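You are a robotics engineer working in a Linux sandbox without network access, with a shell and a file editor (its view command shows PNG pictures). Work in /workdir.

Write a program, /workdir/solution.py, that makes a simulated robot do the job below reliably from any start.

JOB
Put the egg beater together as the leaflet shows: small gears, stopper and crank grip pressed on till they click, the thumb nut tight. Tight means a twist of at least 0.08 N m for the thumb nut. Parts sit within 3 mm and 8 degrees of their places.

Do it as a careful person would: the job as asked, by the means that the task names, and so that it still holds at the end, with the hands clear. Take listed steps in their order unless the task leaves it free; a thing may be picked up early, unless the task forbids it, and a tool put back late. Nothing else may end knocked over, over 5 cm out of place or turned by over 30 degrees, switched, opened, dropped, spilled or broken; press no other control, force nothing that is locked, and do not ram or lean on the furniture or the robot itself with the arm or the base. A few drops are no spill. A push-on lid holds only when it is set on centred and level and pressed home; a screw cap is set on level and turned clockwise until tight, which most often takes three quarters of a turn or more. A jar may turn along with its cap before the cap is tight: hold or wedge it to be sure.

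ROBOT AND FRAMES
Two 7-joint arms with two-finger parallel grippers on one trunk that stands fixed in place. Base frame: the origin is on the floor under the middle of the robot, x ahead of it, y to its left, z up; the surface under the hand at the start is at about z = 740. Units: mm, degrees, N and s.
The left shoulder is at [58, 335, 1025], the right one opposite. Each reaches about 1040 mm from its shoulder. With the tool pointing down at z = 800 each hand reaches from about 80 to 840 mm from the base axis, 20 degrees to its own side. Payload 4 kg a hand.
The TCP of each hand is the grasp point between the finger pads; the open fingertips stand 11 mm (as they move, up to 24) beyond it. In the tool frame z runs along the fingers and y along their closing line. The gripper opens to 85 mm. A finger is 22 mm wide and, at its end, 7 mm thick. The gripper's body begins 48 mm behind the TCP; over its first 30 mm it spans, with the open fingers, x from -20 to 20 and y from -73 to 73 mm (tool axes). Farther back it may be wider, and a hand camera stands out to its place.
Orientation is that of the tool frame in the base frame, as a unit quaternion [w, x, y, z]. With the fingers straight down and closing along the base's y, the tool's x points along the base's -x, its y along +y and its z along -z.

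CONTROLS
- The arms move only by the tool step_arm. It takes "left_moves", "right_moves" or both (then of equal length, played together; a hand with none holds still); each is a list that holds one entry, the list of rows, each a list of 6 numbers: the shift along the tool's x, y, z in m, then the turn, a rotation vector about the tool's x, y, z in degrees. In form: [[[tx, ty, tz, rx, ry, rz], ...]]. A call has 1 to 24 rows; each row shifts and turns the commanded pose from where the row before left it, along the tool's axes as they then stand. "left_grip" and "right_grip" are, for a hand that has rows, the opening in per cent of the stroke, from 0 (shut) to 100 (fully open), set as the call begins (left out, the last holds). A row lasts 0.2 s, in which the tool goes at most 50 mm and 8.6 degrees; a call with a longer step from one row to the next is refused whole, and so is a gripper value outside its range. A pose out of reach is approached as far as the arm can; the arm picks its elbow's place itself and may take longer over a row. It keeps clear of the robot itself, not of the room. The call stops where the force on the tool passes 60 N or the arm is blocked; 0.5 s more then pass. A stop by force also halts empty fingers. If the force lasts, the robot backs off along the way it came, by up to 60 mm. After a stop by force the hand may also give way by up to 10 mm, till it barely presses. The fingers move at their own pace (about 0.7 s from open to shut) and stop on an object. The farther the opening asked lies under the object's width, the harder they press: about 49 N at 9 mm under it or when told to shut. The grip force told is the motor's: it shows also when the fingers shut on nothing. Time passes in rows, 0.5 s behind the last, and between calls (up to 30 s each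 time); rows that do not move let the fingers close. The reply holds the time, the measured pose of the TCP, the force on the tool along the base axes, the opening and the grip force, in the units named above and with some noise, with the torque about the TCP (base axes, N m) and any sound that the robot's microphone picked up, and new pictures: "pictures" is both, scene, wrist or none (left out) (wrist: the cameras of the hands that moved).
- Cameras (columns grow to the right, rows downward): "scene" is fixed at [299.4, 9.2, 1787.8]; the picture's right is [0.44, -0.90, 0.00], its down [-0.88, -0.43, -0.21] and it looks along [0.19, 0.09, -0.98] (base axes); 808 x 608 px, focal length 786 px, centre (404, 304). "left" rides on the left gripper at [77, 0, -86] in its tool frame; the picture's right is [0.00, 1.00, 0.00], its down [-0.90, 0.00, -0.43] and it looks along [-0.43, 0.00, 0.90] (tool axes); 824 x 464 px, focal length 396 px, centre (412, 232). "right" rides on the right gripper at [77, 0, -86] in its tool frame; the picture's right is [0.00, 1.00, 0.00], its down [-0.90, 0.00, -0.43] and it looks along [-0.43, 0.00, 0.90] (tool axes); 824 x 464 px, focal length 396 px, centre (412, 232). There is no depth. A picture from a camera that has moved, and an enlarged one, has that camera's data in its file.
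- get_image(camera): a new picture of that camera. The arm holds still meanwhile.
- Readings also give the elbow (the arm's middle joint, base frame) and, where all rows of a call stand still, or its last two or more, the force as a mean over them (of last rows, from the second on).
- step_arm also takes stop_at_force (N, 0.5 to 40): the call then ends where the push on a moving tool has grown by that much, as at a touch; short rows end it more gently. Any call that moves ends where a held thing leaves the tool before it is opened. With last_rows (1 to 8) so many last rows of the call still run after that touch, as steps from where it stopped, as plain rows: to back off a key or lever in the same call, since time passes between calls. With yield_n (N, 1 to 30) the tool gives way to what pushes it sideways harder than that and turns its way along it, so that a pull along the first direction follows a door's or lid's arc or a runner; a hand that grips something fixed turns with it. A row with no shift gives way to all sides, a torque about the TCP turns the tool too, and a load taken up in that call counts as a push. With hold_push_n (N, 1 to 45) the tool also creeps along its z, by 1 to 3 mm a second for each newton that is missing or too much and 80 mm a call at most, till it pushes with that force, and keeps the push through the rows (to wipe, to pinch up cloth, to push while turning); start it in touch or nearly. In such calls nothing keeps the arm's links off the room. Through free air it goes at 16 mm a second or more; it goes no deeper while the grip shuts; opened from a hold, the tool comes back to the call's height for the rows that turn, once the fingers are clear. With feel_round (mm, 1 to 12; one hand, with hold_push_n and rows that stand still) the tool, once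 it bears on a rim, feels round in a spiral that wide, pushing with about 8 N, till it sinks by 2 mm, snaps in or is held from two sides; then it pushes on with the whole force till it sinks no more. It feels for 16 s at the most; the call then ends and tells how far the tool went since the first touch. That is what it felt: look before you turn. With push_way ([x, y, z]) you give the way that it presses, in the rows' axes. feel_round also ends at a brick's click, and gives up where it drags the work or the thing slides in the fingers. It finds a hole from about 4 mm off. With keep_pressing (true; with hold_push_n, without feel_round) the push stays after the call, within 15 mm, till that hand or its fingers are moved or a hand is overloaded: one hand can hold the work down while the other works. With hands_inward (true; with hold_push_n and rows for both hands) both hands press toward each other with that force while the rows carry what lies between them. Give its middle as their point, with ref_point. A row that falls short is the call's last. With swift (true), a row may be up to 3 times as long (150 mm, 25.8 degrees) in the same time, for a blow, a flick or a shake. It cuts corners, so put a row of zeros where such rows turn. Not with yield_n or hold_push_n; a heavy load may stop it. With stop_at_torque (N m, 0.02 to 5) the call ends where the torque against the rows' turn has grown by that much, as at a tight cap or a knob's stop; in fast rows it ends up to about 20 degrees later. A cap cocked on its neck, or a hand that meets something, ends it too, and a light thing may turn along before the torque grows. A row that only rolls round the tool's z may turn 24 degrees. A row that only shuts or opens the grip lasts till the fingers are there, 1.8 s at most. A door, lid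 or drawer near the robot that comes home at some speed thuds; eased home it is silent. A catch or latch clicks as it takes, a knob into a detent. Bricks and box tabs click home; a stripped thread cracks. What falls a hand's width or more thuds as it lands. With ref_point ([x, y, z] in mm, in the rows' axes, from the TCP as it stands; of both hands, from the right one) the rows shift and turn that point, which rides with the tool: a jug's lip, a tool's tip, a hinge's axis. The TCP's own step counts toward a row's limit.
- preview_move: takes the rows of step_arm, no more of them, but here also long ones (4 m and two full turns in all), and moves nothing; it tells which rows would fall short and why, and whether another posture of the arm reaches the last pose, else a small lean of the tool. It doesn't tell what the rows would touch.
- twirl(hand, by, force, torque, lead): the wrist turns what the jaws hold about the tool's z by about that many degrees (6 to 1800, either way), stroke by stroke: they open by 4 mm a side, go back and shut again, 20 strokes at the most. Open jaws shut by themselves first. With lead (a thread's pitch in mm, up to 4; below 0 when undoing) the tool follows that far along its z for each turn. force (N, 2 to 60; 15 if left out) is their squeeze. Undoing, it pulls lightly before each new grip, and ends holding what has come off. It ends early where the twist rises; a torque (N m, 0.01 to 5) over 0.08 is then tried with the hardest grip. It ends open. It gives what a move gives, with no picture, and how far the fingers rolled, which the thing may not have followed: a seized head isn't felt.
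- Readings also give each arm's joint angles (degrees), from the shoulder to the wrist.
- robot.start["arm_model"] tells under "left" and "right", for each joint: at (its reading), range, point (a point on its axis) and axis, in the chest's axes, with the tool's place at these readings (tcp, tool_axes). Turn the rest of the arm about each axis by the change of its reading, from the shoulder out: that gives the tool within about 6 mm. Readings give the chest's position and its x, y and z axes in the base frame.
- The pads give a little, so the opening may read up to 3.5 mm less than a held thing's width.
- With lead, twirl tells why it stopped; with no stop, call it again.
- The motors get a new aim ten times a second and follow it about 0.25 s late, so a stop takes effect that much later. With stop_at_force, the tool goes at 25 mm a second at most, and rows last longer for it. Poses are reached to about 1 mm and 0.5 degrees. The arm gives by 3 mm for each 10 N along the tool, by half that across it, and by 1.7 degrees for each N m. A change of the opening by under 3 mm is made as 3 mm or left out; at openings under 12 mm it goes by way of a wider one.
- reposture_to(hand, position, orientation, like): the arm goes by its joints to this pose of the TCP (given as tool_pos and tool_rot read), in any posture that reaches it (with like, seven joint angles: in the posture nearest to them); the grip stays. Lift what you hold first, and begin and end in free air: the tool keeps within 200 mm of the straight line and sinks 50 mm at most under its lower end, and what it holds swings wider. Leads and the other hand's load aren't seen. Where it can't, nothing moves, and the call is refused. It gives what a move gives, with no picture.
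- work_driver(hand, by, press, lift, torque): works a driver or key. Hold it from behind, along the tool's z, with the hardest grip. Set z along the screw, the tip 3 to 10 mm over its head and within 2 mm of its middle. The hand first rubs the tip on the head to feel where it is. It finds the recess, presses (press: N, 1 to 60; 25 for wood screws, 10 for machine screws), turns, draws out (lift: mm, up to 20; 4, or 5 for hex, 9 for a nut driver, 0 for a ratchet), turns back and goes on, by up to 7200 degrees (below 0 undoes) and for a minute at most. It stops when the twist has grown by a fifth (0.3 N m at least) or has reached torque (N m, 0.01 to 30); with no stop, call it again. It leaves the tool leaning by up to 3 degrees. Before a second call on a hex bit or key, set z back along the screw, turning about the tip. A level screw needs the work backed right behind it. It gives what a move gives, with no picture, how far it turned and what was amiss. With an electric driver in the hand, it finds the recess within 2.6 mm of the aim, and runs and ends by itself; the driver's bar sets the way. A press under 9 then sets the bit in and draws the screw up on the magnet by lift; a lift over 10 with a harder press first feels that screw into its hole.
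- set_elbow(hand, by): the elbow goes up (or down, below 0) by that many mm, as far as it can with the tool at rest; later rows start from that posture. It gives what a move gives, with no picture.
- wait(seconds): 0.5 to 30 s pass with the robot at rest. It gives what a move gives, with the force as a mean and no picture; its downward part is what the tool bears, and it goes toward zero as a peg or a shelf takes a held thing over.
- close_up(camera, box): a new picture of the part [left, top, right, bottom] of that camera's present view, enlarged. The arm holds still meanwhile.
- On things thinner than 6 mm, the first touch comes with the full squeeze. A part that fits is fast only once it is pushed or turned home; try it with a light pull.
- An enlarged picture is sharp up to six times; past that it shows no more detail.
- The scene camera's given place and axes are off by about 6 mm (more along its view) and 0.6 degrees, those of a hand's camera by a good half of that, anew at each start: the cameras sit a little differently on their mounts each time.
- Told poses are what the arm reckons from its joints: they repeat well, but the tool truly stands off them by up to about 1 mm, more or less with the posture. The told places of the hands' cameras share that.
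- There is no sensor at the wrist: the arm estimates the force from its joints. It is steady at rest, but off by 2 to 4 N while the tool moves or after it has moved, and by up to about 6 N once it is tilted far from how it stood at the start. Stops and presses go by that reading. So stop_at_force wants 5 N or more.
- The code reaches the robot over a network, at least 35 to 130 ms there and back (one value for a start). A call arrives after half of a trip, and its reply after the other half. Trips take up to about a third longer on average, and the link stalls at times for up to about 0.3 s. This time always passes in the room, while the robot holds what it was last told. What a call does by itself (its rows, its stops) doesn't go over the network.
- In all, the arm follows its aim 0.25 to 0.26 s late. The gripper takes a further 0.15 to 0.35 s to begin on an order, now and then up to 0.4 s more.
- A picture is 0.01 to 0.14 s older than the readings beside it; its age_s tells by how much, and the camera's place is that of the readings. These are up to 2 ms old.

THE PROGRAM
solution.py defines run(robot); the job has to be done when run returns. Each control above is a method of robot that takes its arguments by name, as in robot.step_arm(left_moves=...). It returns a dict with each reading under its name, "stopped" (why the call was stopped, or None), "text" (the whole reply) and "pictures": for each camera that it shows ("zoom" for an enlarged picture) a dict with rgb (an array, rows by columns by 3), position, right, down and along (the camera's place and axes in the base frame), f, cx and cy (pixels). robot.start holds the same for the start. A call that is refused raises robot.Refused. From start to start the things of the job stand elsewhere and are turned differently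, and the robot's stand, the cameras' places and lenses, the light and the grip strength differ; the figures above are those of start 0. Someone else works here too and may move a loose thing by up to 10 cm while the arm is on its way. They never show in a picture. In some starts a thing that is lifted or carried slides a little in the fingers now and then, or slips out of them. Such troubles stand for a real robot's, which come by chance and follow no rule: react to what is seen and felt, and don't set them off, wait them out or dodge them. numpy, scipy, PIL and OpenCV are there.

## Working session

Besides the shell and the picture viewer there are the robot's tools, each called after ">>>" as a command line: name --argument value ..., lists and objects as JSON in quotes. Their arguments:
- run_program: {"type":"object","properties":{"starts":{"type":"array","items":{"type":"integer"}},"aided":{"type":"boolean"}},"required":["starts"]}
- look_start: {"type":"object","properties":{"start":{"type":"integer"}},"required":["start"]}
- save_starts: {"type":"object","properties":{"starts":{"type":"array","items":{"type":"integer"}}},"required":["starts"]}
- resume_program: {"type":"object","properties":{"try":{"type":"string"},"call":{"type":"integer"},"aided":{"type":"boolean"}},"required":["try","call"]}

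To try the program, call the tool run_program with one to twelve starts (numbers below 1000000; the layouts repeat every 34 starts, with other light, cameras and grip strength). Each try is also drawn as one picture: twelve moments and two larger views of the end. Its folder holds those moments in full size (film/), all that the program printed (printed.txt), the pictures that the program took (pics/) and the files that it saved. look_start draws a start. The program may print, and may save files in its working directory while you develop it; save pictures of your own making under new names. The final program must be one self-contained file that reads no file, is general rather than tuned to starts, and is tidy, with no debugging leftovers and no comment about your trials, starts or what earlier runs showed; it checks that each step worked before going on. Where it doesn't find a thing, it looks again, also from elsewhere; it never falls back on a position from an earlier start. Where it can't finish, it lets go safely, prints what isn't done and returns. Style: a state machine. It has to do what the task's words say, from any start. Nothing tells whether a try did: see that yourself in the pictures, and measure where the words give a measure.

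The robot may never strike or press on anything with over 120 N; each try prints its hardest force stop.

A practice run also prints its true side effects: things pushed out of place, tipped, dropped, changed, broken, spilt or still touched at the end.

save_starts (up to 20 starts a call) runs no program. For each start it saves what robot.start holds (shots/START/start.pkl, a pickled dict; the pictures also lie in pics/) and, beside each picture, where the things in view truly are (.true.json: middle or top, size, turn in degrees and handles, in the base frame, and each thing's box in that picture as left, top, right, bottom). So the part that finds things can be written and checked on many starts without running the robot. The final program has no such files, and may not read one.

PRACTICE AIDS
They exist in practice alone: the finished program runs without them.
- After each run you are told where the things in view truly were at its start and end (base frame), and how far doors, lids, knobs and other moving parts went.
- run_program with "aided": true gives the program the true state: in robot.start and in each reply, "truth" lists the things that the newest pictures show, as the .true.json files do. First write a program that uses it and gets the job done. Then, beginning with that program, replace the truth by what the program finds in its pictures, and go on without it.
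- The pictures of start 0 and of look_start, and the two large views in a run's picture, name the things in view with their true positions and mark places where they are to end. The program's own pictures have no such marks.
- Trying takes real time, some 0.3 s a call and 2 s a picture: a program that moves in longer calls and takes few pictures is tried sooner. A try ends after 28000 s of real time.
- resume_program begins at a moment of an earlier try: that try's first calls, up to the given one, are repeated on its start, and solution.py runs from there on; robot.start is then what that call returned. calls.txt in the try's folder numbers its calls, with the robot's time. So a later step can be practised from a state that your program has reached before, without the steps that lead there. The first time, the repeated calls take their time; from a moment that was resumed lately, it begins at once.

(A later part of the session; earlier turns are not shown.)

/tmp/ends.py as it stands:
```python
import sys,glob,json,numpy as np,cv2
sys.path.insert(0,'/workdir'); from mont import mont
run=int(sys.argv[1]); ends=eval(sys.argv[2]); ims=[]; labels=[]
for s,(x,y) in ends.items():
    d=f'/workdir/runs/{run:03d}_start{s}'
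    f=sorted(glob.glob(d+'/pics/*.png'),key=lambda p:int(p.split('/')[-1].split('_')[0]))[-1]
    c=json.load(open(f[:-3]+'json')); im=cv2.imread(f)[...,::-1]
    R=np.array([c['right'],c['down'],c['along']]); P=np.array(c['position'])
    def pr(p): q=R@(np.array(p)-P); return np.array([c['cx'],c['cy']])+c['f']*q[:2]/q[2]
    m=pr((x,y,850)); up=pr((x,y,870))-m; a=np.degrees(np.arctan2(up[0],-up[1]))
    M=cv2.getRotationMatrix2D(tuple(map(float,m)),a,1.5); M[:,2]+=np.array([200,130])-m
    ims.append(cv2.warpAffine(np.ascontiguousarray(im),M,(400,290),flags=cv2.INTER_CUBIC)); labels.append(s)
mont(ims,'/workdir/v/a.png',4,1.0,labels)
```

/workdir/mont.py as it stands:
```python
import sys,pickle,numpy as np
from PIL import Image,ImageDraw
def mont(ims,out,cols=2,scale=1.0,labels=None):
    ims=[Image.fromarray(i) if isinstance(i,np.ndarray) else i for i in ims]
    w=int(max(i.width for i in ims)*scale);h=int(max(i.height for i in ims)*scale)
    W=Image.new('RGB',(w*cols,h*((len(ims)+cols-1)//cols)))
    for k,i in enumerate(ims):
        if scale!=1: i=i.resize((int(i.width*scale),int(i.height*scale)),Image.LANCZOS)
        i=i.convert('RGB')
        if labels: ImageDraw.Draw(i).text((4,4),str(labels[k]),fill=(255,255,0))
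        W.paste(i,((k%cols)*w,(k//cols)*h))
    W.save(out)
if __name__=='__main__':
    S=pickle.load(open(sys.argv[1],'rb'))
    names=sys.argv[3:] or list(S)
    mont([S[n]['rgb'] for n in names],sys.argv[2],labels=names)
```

>>> run_program --starts '[411,412,413,414,415,416,417,418,419,420,421,423]'

```text
start 411: the program ran to its end; ended at 1588 s after 975 calls; force stops 0; side effects: none; picture: runs/062_start411/film.png
truly, at the start (base frame, mm): beater tub middle [540.0, -92.0, 788.0], turned -90.0 degrees; gear deck middle [615.0, 192.0, 774.0], turned -81.0 degrees; whisk head middle [475.0, -259.0, 767.0], turned 80.0 degrees; whisk head middle [354.0, -224.0, 767.0], turned -174.0 degrees; crank wheel middle [469.0, 234.0, 764.0], turned 16.0 degrees; steel collar middle [372.0, 82.0, 751.0], turned 147.0 degrees; small gear middle [636.0, -53.0, 754.0], turned -49.0 degrees; small gear middle [494.0, -387.0, 754.0], turned 97.0 degrees; thumb nut middle [351.0, -145.0, 756.0], turned 98.0 degrees; crank grip middle [508.0, 36.0, 758.0], turned 74.0 degrees; filler stopper middle [636.0, -118.0, 757.0], turned -156.0 degrees; whisk stand middle [608.0, -328.0, 782.0], turned -90.0 degrees; egg beater board middle [510.0, -92.0, 744.0], turned -90.0 degrees; red napkin middle [556.0, -572.0, 756.0], its own corners [[517.0, -600.0, 741.0], [461.0, -535.0, 741.0], [537.0, -476.0, 750.0], [666.0, -662.0, 741.0]], 27% lying open
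truly, at the end (base frame, mm): beater tub middle [544.0, -92.0, 788.0], turned -91.0 degrees; gear deck middle [544.0, -91.0, 848.0], turned -91.0 degrees; whisk head middle [544.0, -135.0, 810.0], turned -136.0 degrees; whisk head middle [544.0, -46.0, 810.0], turned 34.0 degrees; crank wheel middle [544.0, -108.0, 854.0], turned -90.0 degrees; steel collar middle [544.0, -90.0, 860.0], turned -150.0 degrees; small gear middle [544.0, -135.0, 843.0], turned 73.0 degrees; small gear middle [544.0, -46.0, 843.0], turned 14.0 degrees; thumb nut middle [544.0, -91.0, 873.0], turned 14.0 degrees; crank grip middle [544.0, -148.0, 874.0], turned 77.0 degrees; filler stopper middle [503.0, -159.0, 837.0], turned 23.0 degrees; red napkin middle [556.0, -572.0, 756.0], its own corners [[517.0, -600.0, 741.0], [461.0, -535.0, 741.0], [537.0, -476.0, 750.0], [666.0, -662.0, 741.0]], 27% lying open; egg carrier middle [575.0, 575.0, 770.0], turned -90.0 degrees; egg bread half middle [380.0, -765.0, 748.0], turned -86.0 degrees; egg bread half middle [468.0, -765.0, 748.0], turned -93.0 degrees; whisk stand middle [609.0, -328.0, 782.0], turned -90.0 degrees
Setback at 'first whisk in its hole': the right arm was stopped in row 5 (right hand): the held thing left the tool; the commanded pose is now the measured one.
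Setback at 'crank wheel on the post': the left arm was stopped in row 1 (left hand): the held thing left the tool; the commanded pose is now the measured one.
The egg beater is put together.

start 412: the program ran to its end; ended at 1489 s after 914 calls; force stops 0; side effects: none; picture: runs/062_start412/film.png
truly, at the start (base frame, mm): beater tub middle [609.0, -35.0, 788.0], turned -57.0 degrees; gear deck middle [594.0, 334.0, 774.0], turned -86.0 degrees; whisk head middle [475.0, -305.0, 767.0], turned -77.0 degrees; whisk head middle [856.0, -353.0, 776.0], turned 128.0 degrees; crank wheel middle [420.0, 296.0, 764.0], turned 11.0 degrees; steel collar middle [732.0, 45.0, 751.0], turned -95.0 degrees; small gear middle [436.0, -27.0, 754.0], turned 75.0 degrees; small gear middle [454.0, -89.0, 754.0], turned 102.0 degrees; thumb nut middle [478.0, 79.0, 756.0], turned -16.0 degrees; crank grip middle [433.0, -159.0, 758.0], turned 115.0 degrees; filler stopper middle [752.0, -43.0, 752.0], turned 89.0 degrees; egg beater board middle [568.0, -16.0, 744.0], turned -91.0 degrees; whisk stand middle [663.0, -253.0, 782.0], turned -91.0 degrees
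truly, at the end (base frame, mm): beater tub middle [616.0, -37.0, 788.0], turned -61.0 degrees; gear deck middle [616.0, -37.0, 848.0], turned 118.0 degrees; whisk head middle [596.0, 0.0, 810.0], turned 61.0 degrees; whisk head middle [638.0, -76.0, 810.0], turned 113.0 degrees; crank wheel middle [608.0, -22.0, 854.0], turned 117.0 degrees; steel collar middle [616.0, -37.0, 860.0], turned -101.0 degrees; small gear middle [596.0, 0.0, 843.0], turned -166.0 degrees; small gear middle [638.0, -76.0, 843.0], turned -123.0 degrees; thumb nut middle [616.0, -37.0, 873.0], turned 98.0 degrees; crank grip middle [590.0, 14.0, 874.0], turned 138.0 degrees; filler stopper middle [618.0, 42.0, 837.0], turned 27.0 degrees; egg bread half middle [430.0, -715.0, 748.0], turned -86.0 degrees; red napkin middle [606.0, -522.0, 756.0], its own corners [[567.0, -550.0, 741.0], [511.0, -484.0, 741.0], [587.0, -426.0, 750.0], [716.0, -612.0, 741.0]], 27% lying open; egg bread half middle [518.0, -715.0, 748.0], turned -93.0 degrees; egg carrier middle [625.0, 625.0, 770.0], turned -90.0 degrees; egg bread half middle [606.0, -715.0, 748.0], turned -88.0 degrees
The egg beater is put together.

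start 413: the program ran to its end; ended at 1509 s after 933 calls; force stops 0; side effects: none; picture: runs/062_start413/film.png
truly, at the start (base frame, mm): beater tub middle [454.0, 125.0, 788.0], turned -178.0 degrees; gear deck middle [589.0, 398.0, 774.0], turned -121.0 degrees; whisk head middle [610.0, -249.0, 786.0], turned -113.0 degrees; whisk head middle [508.0, -176.0, 767.0], turned -75.0 degrees; crank wheel middle [310.0, 202.0, 761.0], turned -98.0 degrees; steel collar middle [494.0, 263.0, 751.0], turned -122.0 degrees; small gear middle [573.0, -23.0, 754.0], turned 141.0 degrees; small gear middle [621.0, 141.0, 754.0], turned -106.0 degrees; thumb nut middle [450.0, -68.0, 756.0], turned -87.0 degrees; crank grip middle [635.0, -9.0, 758.0], turned 107.0 degrees; filler stopper middle [676.0, -70.0, 752.0], turned 89.0 degrees; whisk stand middle [589.0, -137.0, 782.0], turned -91.0 degrees; egg beater board middle [493.0, 100.0, 744.0], turned -91.0 degrees; red napkin middle [556.0, -472.0, 756.0], its own corners [[517.0, -500.0, 741.0], [461.0, -435.0, 741.0], [537.0, -376.0, 750.0], [666.0, -562.0, 741.0]], 27% lying open; egg beater leaflet middle [838.0, 48.0, 873.0], turned -88.0 degrees
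truly, at the end (base frame, mm): beater tub middle [457.0, 124.0, 788.0], turned -179.0 degrees; gear deck middle [456.0, 124.0, 848.0], turned 0.0 degrees; whisk head middle [412.0, 124.0, 810.0], turned 150.0 degrees; whisk head middle [501.0, 125.0, 810.0], turned 12.0 degrees; crank wheel middle [474.0, 124.0, 854.0], turned 0.0 degrees; steel collar middle [456.0, 124.0, 860.0], turned 41.0 degrees; small gear middle [412.0, 124.0, 843.0], turned -105.0 degrees; small gear middle [501.0, 125.0, 843.0], turned -104.0 degrees; thumb nut middle [456.0, 124.0, 873.0], turned -101.0 degrees; crank grip middle [513.0, 124.0, 874.0], turned -92.0 degrees; filler stopper middle [525.0, 84.0, 837.0], turned 39.0 degrees; egg bread half middle [380.0, -665.0, 748.0], turned -86.0 degrees; red napkin middle [556.0, -472.0, 756.0], its own corners [[517.0, -500.0, 741.0], [461.0, -435.0, 741.0], [537.0, -376.0, 750.0], [666.0, -562.0, 741.0]], 27% lying open; egg bread half middle [468.0, -665.0, 748.0], turned -93.0 degrees; egg bread half middle [556.0, -665.0, 748.0], turned -88.0 degrees; egg carrier middle [575.0, 675.0, 770.0], turned -90.0 degrees
Setback at 'stopper pressed in': the right arm was stopped in row 3 (right hand): the arm was blocked (upper arm on something outside); the commanded pose is now the measured one.
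The egg beater is put together.

start 414: the program ran to its end; ended at 1548 s after 946 calls; force stops 0; side effects: none; picture: runs/062_start414/film.png
truly, at the start (base frame, mm): beater tub middle [526.0, -33.0, 788.0], turned 87.0 degrees; gear deck middle [580.0, 271.0, 774.0], turned -94.0 degrees; whisk head middle [637.0, -91.0, 767.0], turned -35.0 degrees; whisk head middle [723.0, -300.0, 759.0], turned 61.0 degrees; crank wheel middle [564.0, 116.0, 764.0], turned -160.0 degrees; steel collar middle [658.0, 35.0, 751.0], turned 33.0 degrees; small gear middle [353.0, -47.0, 754.0], turned -72.0 degrees; small gear middle [656.0, -123.0, 754.0], turned 99.0 degrees; thumb nut middle [341.0, 21.0, 754.0], turned 11.0 degrees; crank grip middle [450.0, 155.0, 758.0], turned 89.0 degrees; filler stopper middle [452.0, -173.0, 757.0], turned 60.0 degrees; whisk stand middle [609.0, -287.0, 782.0], turned -92.0 degrees; egg beater board middle [516.0, -50.0, 744.0], turned -92.0 degrees
truly, at the end (base frame, mm): beater tub middle [532.0, -30.0, 788.0], turned 87.0 degrees; gear deck middle [533.0, -30.0, 848.0], turned -93.0 degrees; whisk head middle [531.0, -73.0, 810.0], turned 122.0 degrees; whisk head middle [535.0, 15.0, 810.0], turned -88.0 degrees; crank wheel middle [532.0, -47.0, 854.0], turned -91.0 degrees; steel collar middle [533.0, -29.0, 860.0], turned 67.0 degrees; small gear middle [535.0, 15.0, 843.0], turned 103.0 degrees; small gear middle [531.0, -73.0, 843.0], turned 12.0 degrees; thumb nut middle [533.0, -30.0, 873.0], turned -80.0 degrees; crank grip middle [531.0, -87.0, 874.0], turned 170.0 degrees; filler stopper middle [489.0, -97.0, 837.0], turned 15.0 degrees; red napkin middle [556.0, -572.0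, 756.0], its own corners [[517.0, -600.0, 741.0], [461.0, -535.0, 741.0], [537.0, -476.0, 750.0], [666.0, -662.0, 741.0]], 27% lying open; egg carrier middle [575.0, 575.0, 770.0], turned -90.0 degrees; egg bread half middle [380.0, -765.0, 748.0], turned -86.0 degrees; egg bread half middle [468.0, -765.0, 748.0], turned -93.0 degrees; whisk stand middle [610.0, -287.0, 782.0], turned -92.0 degrees
Setback at 'collar on the post': the collar cannot be taken as it lies.
The egg beater is put together.

start 415: the program ran to its end; ended at 1485 s after 919 calls; force stops 0; side effects: none; picture: runs/062_start415/film.png
truly, at the start (base frame, mm): beater tub middle [580.0, -1.0, 788.0], turned -92.0 degrees; gear deck middle [672.0, 294.0, 774.0], turned -108.0 degrees; whisk head middle [791.0, 88.0, 759.0], turned -148.0 degrees; whisk head middle [749.0, -130.0, 763.0], turned 76.0 degrees; crank wheel middle [510.0, 307.0, 764.0], turned -157.0 degrees; steel collar middle [388.0, 146.0, 751.0], turned -159.0 degrees; small gear middle [499.0, 67.0, 754.0], turned -89.0 degrees; small gear middle [596.0, -352.0, 754.0], turned -117.0 degrees; thumb nut middle [399.0, -165.0, 756.0], turned -71.0 degrees; crank grip middle [490.0, -127.0, 758.0], turned 158.0 degrees; filler stopper middle [454.0, -305.0, 757.0], turned -2.0 degrees; whisk stand middle [641.0, -239.0, 782.0], turned -92.0 degrees; egg beater board middle [550.0, 0.0, 744.0], turned -92.0 degrees; red napkin middle [606.0, -572.0, 756.0], its own corners [[567.0, -600.0, 741.0], [511.0, -534.0, 741.0], [587.0, -476.0, 750.0], [716.0, -662.0, 741.0]], 27% lying open
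truly, at the end (base frame, mm): beater tub middle [586.0, 4.0, 788.0], turned -94.0 degrees; gear deck middle [586.0, 5.0, 848.0], turned -95.0 degrees; whisk head middle [589.0, 48.0, 810.0], turned -118.0 degrees; whisk head middle [583.0, -38.0, 810.0], turned 37.0 degrees; crank wheel middle [584.0, -13.0, 854.0], turned -95.0 degrees; steel collar middle [586.0, 5.0, 860.0], turned -92.0 degrees; small gear middle [583.0, -38.0, 843.0], turned -142.0 degrees; small gear middle [589.0, 48.0, 843.0], turned 71.0 degrees; thumb nut middle [586.0, 5.0, 873.0], turned -177.0 degrees; crank grip middle [580.0, -53.0, 874.0], turned -66.0 degrees; filler stopper middle [540.0, -61.0, 837.0], turned -12.0 degrees; red napkin middle [606.0, -572.0, 756.0], its own corners [[567.0, -600.0, 741.0], [511.0, -534.0, 741.0], [587.0, -476.0, 750.0], [716.0, -662.0, 741.0]], 27% lying open; egg carrier middle [625.0, 575.0, 770.0], turned -90.0 degrees; egg bread half middle [430.0, -765.0, 748.0], turned -86.0 degrees
The egg beater is put together.

start 416: the program ran to its end; ended at 1337 s after 857 calls; force stops 0; side effects: none; picture: runs/062_start416/film.png
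truly, at the start (base frame, mm): beater tub middle [606.0, 165.0, 788.0], turned 165.0 degrees; gear deck middle [601.0, 375.0, 774.0], turned 8.0 degrees; whisk head middle [428.0, -55.0, 767.0], turned 43.0 degrees; whisk head middle [465.0, -179.0, 767.0], turned 66.0 degrees; crank wheel middle [392.0, 311.0, 764.0], turned -18.0 degrees; steel collar middle [473.0, 167.0, 751.0], turned -115.0 degrees; small gear middle [353.0, -228.0, 754.0], turned -36.0 degrees; small gear middle [624.0, 35.0, 754.0], turned -126.0 degrees; thumb nut middle [665.0, -16.0, 756.0], turned -85.0 degrees; crank grip middle [575.0, -69.0, 758.0], turned 175.0 degrees; filler stopper middle [541.0, -127.0, 757.0], turned 81.0 degrees; whisk stand middle [609.0, -187.0, 782.0], turned -90.0 degrees; egg beater board middle [509.0, 49.0, 744.0], turned -90.0 degrees; egg beater leaflet middle [840.0, -116.0, 873.0], turned -90.0 degrees; red napkin middle [556.0, -522.0, 756.0], its own corners [[517.0, -550.0, 741.0], [461.0, -485.0, 741.0], [537.0, -426.0, 750.0], [666.0, -612.0, 741.0]], 27% lying open
truly, at the end (base frame, mm): beater tub middle [609.0, 165.0, 788.0], turned 163.0 degrees; gear deck middle [609.0, 165.0, 848.0], turned 163.0 degrees; whisk head middle [567.0, 178.0, 810.0], turned 135.0 degrees; whisk head middle [651.0, 152.0, 810.0], turned -157.0 degrees; crank wheel middle [592.0, 171.0, 854.0], turned 161.0 degrees; steel collar middle [609.0, 165.0, 860.0], turned -19.0 degrees; small gear middle [651.0, 152.0, 843.0], turned 118.0 degrees; small gear middle [567.0, 178.0, 843.0], turned -3.0 degrees; thumb nut middle [609.0, 165.0, 873.0], turned -77.0 degrees; crank grip middle [554.0, 183.0, 874.0], turned 61.0 degrees; filler stopper middle [555.0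, 224.0, 837.0], turned 177.0 degrees; red napkin middle [556.0, -522.0, 756.0], its own corners [[517.0, -550.0, 741.0], [461.0, -485.0, 741.0], [537.0, -426.0, 750.0], [666.0, -612.0, 741.0]], 27% lying open; egg bread half middle [380.0, -715.0, 748.0], turned -86.0 degrees; egg bread half middle [468.0, -715.0, 748.0], turned -93.0 degrees; egg carrier middle [575.0, 625.0, 770.0], turned -90.0 degrees; egg bread half middle [556.0, -715.0, 748.0], turned -88.0 degrees
The egg beater is put together.

start 417: the program ran to its end; ended at 1375 s after 844 calls; force stops 0; side effects: none; picture: runs/062_start417/film.png
truly, at the start (base frame, mm): beater tub middle [525.0, 30.0, 788.0], turned -21.0 degrees; gear deck middle [605.0, 349.0, 774.0], turned -174.0 degrees; whisk head middle [708.0, -51.0, 761.0], turned 115.0 degrees; whisk head middle [506.0, -253.0, 767.0], turned -135.0 degrees; crank wheel middle [376.0, 308.0, 764.0], turned 68.0 degrees; steel collar middle [593.0, 240.0, 751.0], turned 138.0 degrees; small gear middle [400.0, -132.0, 754.0], turned -85.0 degrees; small gear middle [391.0, 83.0, 754.0], turned -49.0 degrees; thumb nut middle [322.0, -112.0, 752.0], turned 92.0 degrees; crank grip middle [544.0, -200.0, 758.0], turned -108.0 degrees; filler stopper middle [377.0, -63.0, 757.0], turned -30.0 degrees; egg beater board middle [501.0, 60.0, 744.0], turned -88.0 degrees; whisk stand middle [608.0, -172.0, 782.0], turned -88.0 degrees
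truly, at the end (base frame, mm): beater tub middle [527.0, 28.0, 788.0], turned -22.0 degrees; gear deck middle [528.0, 29.0, 848.0], turned 158.0 degrees; whisk head middle [487.0, 45.0, 810.0], turned 72.0 degrees; whisk head middle [570.0, 12.0, 810.0], turned 28.0 degrees; crank wheel middle [512.0, 35.0, 854.0], turned 157.0 degrees; steel collar middle [529.0, 28.0, 860.0], turned 13.0 degrees; small gear middle [570.0, 12.0, 843.0], turned 85.0 degrees; small gear middle [487.0, 45.0, 843.0], turned -37.0 degrees; thumb nut middle [528.0, 29.0, 873.0], turned -106.0 degrees; crank grip middle [475.0, 51.0, 874.0], turned -88.0 degrees; filler stopper middle [479.0, 91.0, 837.0], turned -127.0 degrees; red napkin middle [556.0, -522.0, 756.0], its own corners [[517.0, -550.0, 741.0], [461.0, -485.0, 741.0], [537.0, -426.0, 750.0], [666.0, -612.0, 741.0]], 27% lying open; egg bread half middle [380.0, -715.0, 748.0], turned -86.0 degrees; egg bread half middle [468.0, -715.0, 748.0], turned -93.0 degrees; egg carrier middle [575.0, 625.0, 770.0], turned -90.0 degrees; egg bread half middle [556.0, -715.0, 748.0], turned -88.0 degrees
The egg beater is put together.

start 418: the program ran to its end; ended at 1855 s after 1104 calls; force stops 0; side effects: none; picture: runs/062_start418/film.png
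truly, at the start (base frame, mm): beater tub middle [425.0, -56.0, 788.0], turned -74.0 degrees; gear deck middle [562.0, 290.0, 774.0], turned -171.0 degrees; whisk head middle [517.0, -235.0, 785.0], turned -143.0 degrees; whisk head middle [564.0, 142.0, 767.0], turned -131.0 degrees; crank wheel middle [472.0, 124.0, 764.0], turned -9.0 degrees; steel collar middle [332.0, 259.0, 751.0], turned 46.0 degrees; small gear middle [625.0, 40.0, 754.0], turned -111.0 degrees; small gear middle [621.0, -192.0, 754.0], turned -13.0 degrees; thumb nut middle [400.0, 285.0, 756.0], turned 55.0 degrees; crank grip middle [275.0, 163.0, 754.0], turned -151.0 degrees; filler stopper middle [291.0, -16.0, 757.0], turned 58.0 degrees; egg beater board middle [459.0, 114.0, 744.0], turned -91.0 degrees; whisk stand middle [554.0, -123.0, 782.0], turned -91.0 degrees; red napkin middle [506.0, -422.0, 756.0], its own corners [[467.0, -450.0, 741.0], [411.0, -385.0, 741.0], [487.0, -326.0, 750.0], [616.0, -512.0, 741.0]], 27% lying open; egg beater leaflet middle [804.0, 168.0, 873.0], turned -82.0 degrees
truly, at the end (base frame, mm): beater tub middle [427.0, -57.0, 788.0], turned -74.0 degrees; gear deck middle [427.0, -57.0, 848.0], turned 105.0 degrees; whisk head middle [437.0, -99.0, 810.0], turned -110.0 degrees; whisk head middle [416.0, -15.0, 810.0], turned -38.0 degrees; crank wheel middle [422.0, -40.0, 854.0], turned 105.0 degrees; steel collar middle [427.0, -57.0, 860.0], turned 174.0 degrees; small gear middle [416.0, -15.0, 843.0], turned 119.0 degrees; small gear middle [437.0, -99.0, 843.0], turned -59.0 degrees; thumb nut middle [427.0, -57.0, 873.0], turned -64.0 degrees; crank grip middle [412.0, -2.0, 874.0], turned 28.0 degrees; filler stopper middle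 [448.0, 20.0, 837.0], turned -92.0 degrees; egg bread half middle [418.0, -615.0, 748.0], turned -93.0 degrees; egg bread half middle [330.0, -615.0, 748.0], turned -86.0 degrees; red napkin middle [506.0, -422.0, 756.0], its own corners [[467.0, -450.0, 741.0], [411.0, -385.0, 741.0], [487.0, -326.0, 750.0], [616.0, -512.0, 741.0]], 27% lying open; egg bread half middle [506.0, -615.0, 748.0], turned -88.0 degrees; egg bread half middle [594.0, -615.0, 748.0], turned -92.0 degrees
Setback at 'collar on the post': the right arm was stopped in row 8 (right hand): the held thing left the tool; the commanded pose is now the measured one.
Setback at 'collar on the post': the right arm was stopped in row 15 (right hand): the held thing left the tool; the commanded pose is now the measured one.
Setback at 'collar on the post': no loose collar is to be seen.
The egg beater is put together.

start 419: the program ran to its end; ended at 1369 s after 873 calls; force stops 0; side effects: none; picture: runs/062_start419/film.png
truly, at the start (base frame, mm): beater tub middle [746.0, -98.0, 788.0], turned -89.0 degrees; gear deck middle [699.0, 89.0, 774.0], turned 94.0 degrees; whisk head middle [505.0, -246.0, 767.0], turned 114.0 degrees; whisk head middle [578.0, -87.0, 767.0], turned -122.0 degrees; crank wheel middle [526.0, 204.0, 764.0], turned -31.0 degrees; steel collar middle [641.0, -145.0, 751.0], turned 79.0 degrees; small gear middle [744.0, -453.0, 754.0], turned -25.0 degrees; small gear middle [785.0, -338.0, 752.0], turned -169.0 degrees; thumb nut middle [564.0, -344.0, 756.0], turned 21.0 degrees; crank grip middle [551.0, -288.0, 758.0], turned -81.0 degrees; filler stopper middle [416.0, 34.0, 749.0], turned -21.0 degrees; whisk stand middle [709.0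, -324.0, 782.0], turned -89.0 degrees; red napkin middle [656.0, -622.0, 756.0], its own corners [[617.0, -650.0, 741.0], [561.0, -584.0, 741.0], [637.0, -526.0, 750.0], [766.0, -711.0, 741.0]], 27% lying open; egg beater board middle [605.0, -91.0, 744.0], turned -89.0 degrees
truly, at the end (base frame, mm): beater tub middle [748.0, -95.0, 788.0], turned -89.0 degrees; gear deck middle [748.0, -95.0, 848.0], turned -90.0 degrees; whisk head middle [748.0, -44.0, 812.0], turned 102.0 degrees; whisk head middle [748.0, -138.0, 810.0], turned 132.0 degrees; crank wheel middle [747.0, -113.0, 854.0], turned -91.0 degrees; steel collar middle [748.0, -95.0, 861.0], turned 110.0 degrees; small gear middle [748.0, -50.0, 845.0], turned 61.0 degrees; small gear middle [748.0, -138.0, 843.0], turned -111.0 degrees; thumb nut middle [748.0, -95.0, 873.0], turned 7.0 degrees; crank grip middle [747.0, -153.0, 874.0], turned 174.0 degrees; filler stopper middle [709.0, -164.0, 837.0], turned -179.0 degrees; red napkin middle [656.0, -622.0, 756.0], its own corners [[617.0, -650.0, 741.0], [561.0, -584.0, 741.0], [637.0, -526.0, 750.0], [766.0, -711.0, 741.0]], 27% lying open; egg carrier middle [675.0, 525.0, 770.0], turned -90.0 degrees; egg bread half middle [480.0, -815.0, 748.0], turned -86.0 degrees
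The egg beater is put together.

start 420: the program ran to its end; ended at 1419 s after 888 calls; force stops 0; side effects: none; picture: runs/062_start420/film.png
truly, at the start (base frame, mm): beater tub middle [578.0, -44.0, 788.0], turned -90.0 degrees; gear deck middle [656.0, 147.0, 774.0], turned -4.0 degrees; whisk head middle [749.0, -48.0, 759.0], turned -47.0 degrees; whisk head middle [435.0, -150.0, 767.0], turned 96.0 degrees; crank wheel middle [507.0, 284.0, 764.0], turned 5.0 degrees; steel collar middle [401.0, 207.0, 751.0], turned 156.0 degrees; small gear middle [498.0, -302.0, 754.0], turned -133.0 degrees; small gear middle [495.0, -246.0, 754.0], turned -13.0 degrees; thumb nut middle [367.0, 101.0, 753.0], turned 118.0 degrees; crank grip middle [487.0, -32.0, 758.0], turned 108.0 degrees; filler stopper middle [691.0, -117.0, 757.0], turned 152.0 degrees; whisk stand middle [649.0, -279.0, 782.0], turned -90.0 degrees; egg beater board middle [548.0, -44.0, 744.0], turned -90.0 degrees; egg beater leaflet middle [873.0, 113.0, 873.0], turned -87.0 degrees; red napkin middle [606.0, -522.0, 756.0], its own corners [[567.0, -550.0, 741.0], [511.0, -485.0, 741.0], [587.0, -426.0, 750.0], [716.0, -612.0, 741.0]], 27% lying open
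truly, at the end (base frame, mm): beater tub middle [581.0, -39.0, 788.0], turned -91.0 degrees; gear deck middle [581.0, -38.0, 848.0], turned -92.0 degrees; whisk head middle [581.0, 6.0, 810.0], turned -161.0 degrees; whisk head middle [579.0, -81.0, 810.0], turned 150.0 degrees; crank wheel middle [580.0, -56.0, 854.0], turned -93.0 degrees; steel collar middle [581.0, -38.0, 860.0], turned 107.0 degrees; small gear middle [581.0, 6.0, 843.0], turned 133.0 degrees; small gear middle [579.0, -81.0, 843.0], turned -106.0 degrees; thumb nut middle [581.0, -38.0, 873.0], turned 27.0 degrees; crank grip middle [578.0, -96.0, 874.0], turned -74.0 degrees; filler stopper middle [539.0, -106.0, 837.0], turned -32.0 degrees; egg bread half middle [430.0, -715.0, 748.0], turned -86.0 degrees; red napkin middle [606.0, -522.0, 756.0], its own corners [[567.0, -550.0, 741.0], [511.0, -485.0, 741.0], [587.0, -426.0, 750.0], [716.0, -612.0, 741.0]], 27% lying open; egg bread half middle [518.0, -715.0, 748.0], turned -93.0 degrees; egg carrier middle [625.0, 625.0, 770.0], turned -90.0 degrees; egg bread half middle [606.0, -715.0, 748.0], turned -88.0 degrees
The egg beater is put together.

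start 421: the program ran to its end; ended at 1339 s after 832 calls; force stops 0; side effects: none; picture: runs/062_start421/film.png
truly, at the start (base frame, mm): beater tub middle [544.0, 117.0, 788.0], turned 89.0 degrees; gear deck middle [640.0, 325.0, 774.0], turned -54.0 degrees; whisk head middle [750.0, -144.0, 765.0], turned -99.0 degrees; whisk head middle [735.0, -324.0, 759.0], turned -38.0 degrees; crank wheel middle [427.0, 242.0, 764.0], turned -70.0 degrees; steel collar middle [445.0, 102.0, 751.0], turned 25.0 degrees; small gear middle [385.0, 106.0, 753.0], turned 173.0 degrees; small gear middle [691.0, 133.0, 754.0], turned -55.0 degrees; thumb nut middle [720.0, 78.0, 756.0], turned -125.0 degrees; crank grip middle [494.0, -139.0, 758.0], turned -45.0 degrees; filler stopper middle [455.0, -214.0, 757.0], turned 146.0 degrees; whisk stand middle [657.0, -170.0, 782.0], turned -90.0 degrees; egg beater board middle [559.0, 66.0, 744.0], turned -90.0 degrees
truly, at the end (base frame, mm): beater tub middle [546.0, 113.0, 788.0], turned 88.0 degrees; gear deck middle [546.0, 113.0, 848.0], turned 87.0 degrees; whisk head middle [548.0, 156.0, 810.0], turned -77.0 degrees; whisk head middle [544.0, 69.0, 810.0], turned 40.0 degrees; crank wheel middle [547.0, 131.0, 854.0], turned 87.0 degrees; steel collar middle [546.0, 112.0, 860.0], turned -166.0 degrees; small gear middle [544.0, 69.0, 843.0], turned 44.0 degrees; small gear middle [548.0, 156.0, 843.0], turned 13.0 degrees; thumb nut middle [546.0, 113.0, 873.0], turned 158.0 degrees; crank grip middle [549.0, 170.0, 874.0], turned 88.0 degrees; filler stopper middle [589.0, 180.0, 837.0], turned -153.0 degrees; egg bread half middle [430.0, -665.0, 748.0], turned -86.0 degrees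; egg bread half middle [518.0, -665.0, 748.0], turned -93.0 degrees; red napkin middle [606.0, -472.0, 756.0], its own corners [[567.0, -500.0, 741.0], [511.0, -434.0, 741.0], [587.0, -376.0, 750.0], [716.0, -562.0, 741.0]], 27% lying open; egg bread half middle [606.0, -665.0, 748.0], turned -88.0 degrees; egg carrier middle [625.0, 675.0, 770.0], turned -90.0 degrees
The egg beater is put together.

start 423: the program ran to its end; ended at 1496 s after 922 calls; force stops 0; side effects: none; picture: runs/062_start423/film.png
truly, at the start (base frame, mm): beater tub middle [584.0, 109.0, 788.0], turned -84.0 degrees; gear deck middle [631.0, 346.0, 774.0], turned -78.0 degrees; whisk head middle [517.0, -109.0, 767.0], turned -86.0 degrees; whisk head middle [520.0, -19.0, 767.0], turned 5.0 degrees; crank wheel middle [487.0, 408.0, 764.0], turned -5.0 degrees; steel collar middle [692.0, 82.0, 751.0], turned 128.0 degrees; small gear middle [730.0, -156.0, 754.0], turned -127.0 degrees; small gear middle [479.0, -209.0, 754.0], turned -154.0 degrees; thumb nut middle [714.0, 174.0, 756.0], turned 163.0 degrees; crank grip middle [364.0, 178.0, 750.0], turned 103.0 degrees; filler stopper middle [437.0, 35.0, 760.0], turned -65.0 degrees; whisk stand middle [663.0, -186.0, 782.0], turned -91.0 degrees; egg beater board middle [565.0, 50.0, 744.0], turned -91.0 degrees
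truly, at the end (base frame, mm): beater tub middle [587.0, 108.0, 788.0], turned -84.0 degrees; gear deck middle [587.0, 109.0, 848.0], turned -85.0 degrees; whisk head middle [584.0, 152.0, 810.0], turned 55.0 degrees; whisk head middle [591.0, 64.0, 810.0], turned -46.0 degrees; crank wheel middle [589.0, 91.0, 854.0], turned -84.0 degrees; steel collar middle [587.0, 109.0, 860.0], turned 177.0 degrees; small gear middle [591.0, 64.0, 843.0], turned -10.0 degrees; small gear middle [584.0, 152.0, 843.0], turned 140.0 degrees; thumb nut middle [587.0, 109.0, 873.0], turned 65.0 degrees; crank grip middle [593.0, 52.0, 874.0], turned -98.0 degrees; filler stopper middle [554.0, 36.0, 837.0], turned -41.0 degrees; egg bread half middle [430.0, -665.0, 748.0], turned -86.0 degrees; egg bread half middle [518.0, -665.0, 748.0], turned -93.0 degrees; red napkin middle [606.0, -472.0, 756.0], its own corners [[567.0, -500.0, 741.0], [511.0, -435.0, 741.0], [587.0, -376.0, 750.0], [716.0, -562.0, 741.0]], 27% lying open
Setback at 'collar on the post': the fingers missed the collar.
The egg beater is put together.
```

```bash
cd /workdir; python3 /tmp/ends.py 62 "{411:(544,-91),412:(616,-37),413:(456,124),414:(533,-30),415:(586,5),416:(609,165),417:(528,29),418:(427,-57),419:(748,-95),420:(581,-38),421:(546,113),423:(587,109)}"; python3 - <<'EOF'
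import json,glob,sys,numpy as np
sys.path.insert(0,'/workdir')
from mont import mont
from PIL import Image
num=lambda f:int(f.split('/')[-1].split('_')[0])
def pics(s): return sorted(glob.glob(f'runs/062_start{s}/pics/*.png'),key=num)
def sheet(fs,out,cols=8,w=240):
    ims=[np.array(Image.open(f).convert('RGB').resize((w,w*464//824))) for f in fs]
    mont(ims,out,cols,1.0,[f.split('start')[1][:3]+' '+str(num(f)) for f in fs])
f=[f for f in pics(419) if num(f)>215]; print(len(f))
sheet(f[:56],'v/b1.png',7,274); sheet(f[56:],'v/b2.png',7,274)
EOF
```

```text
106
```

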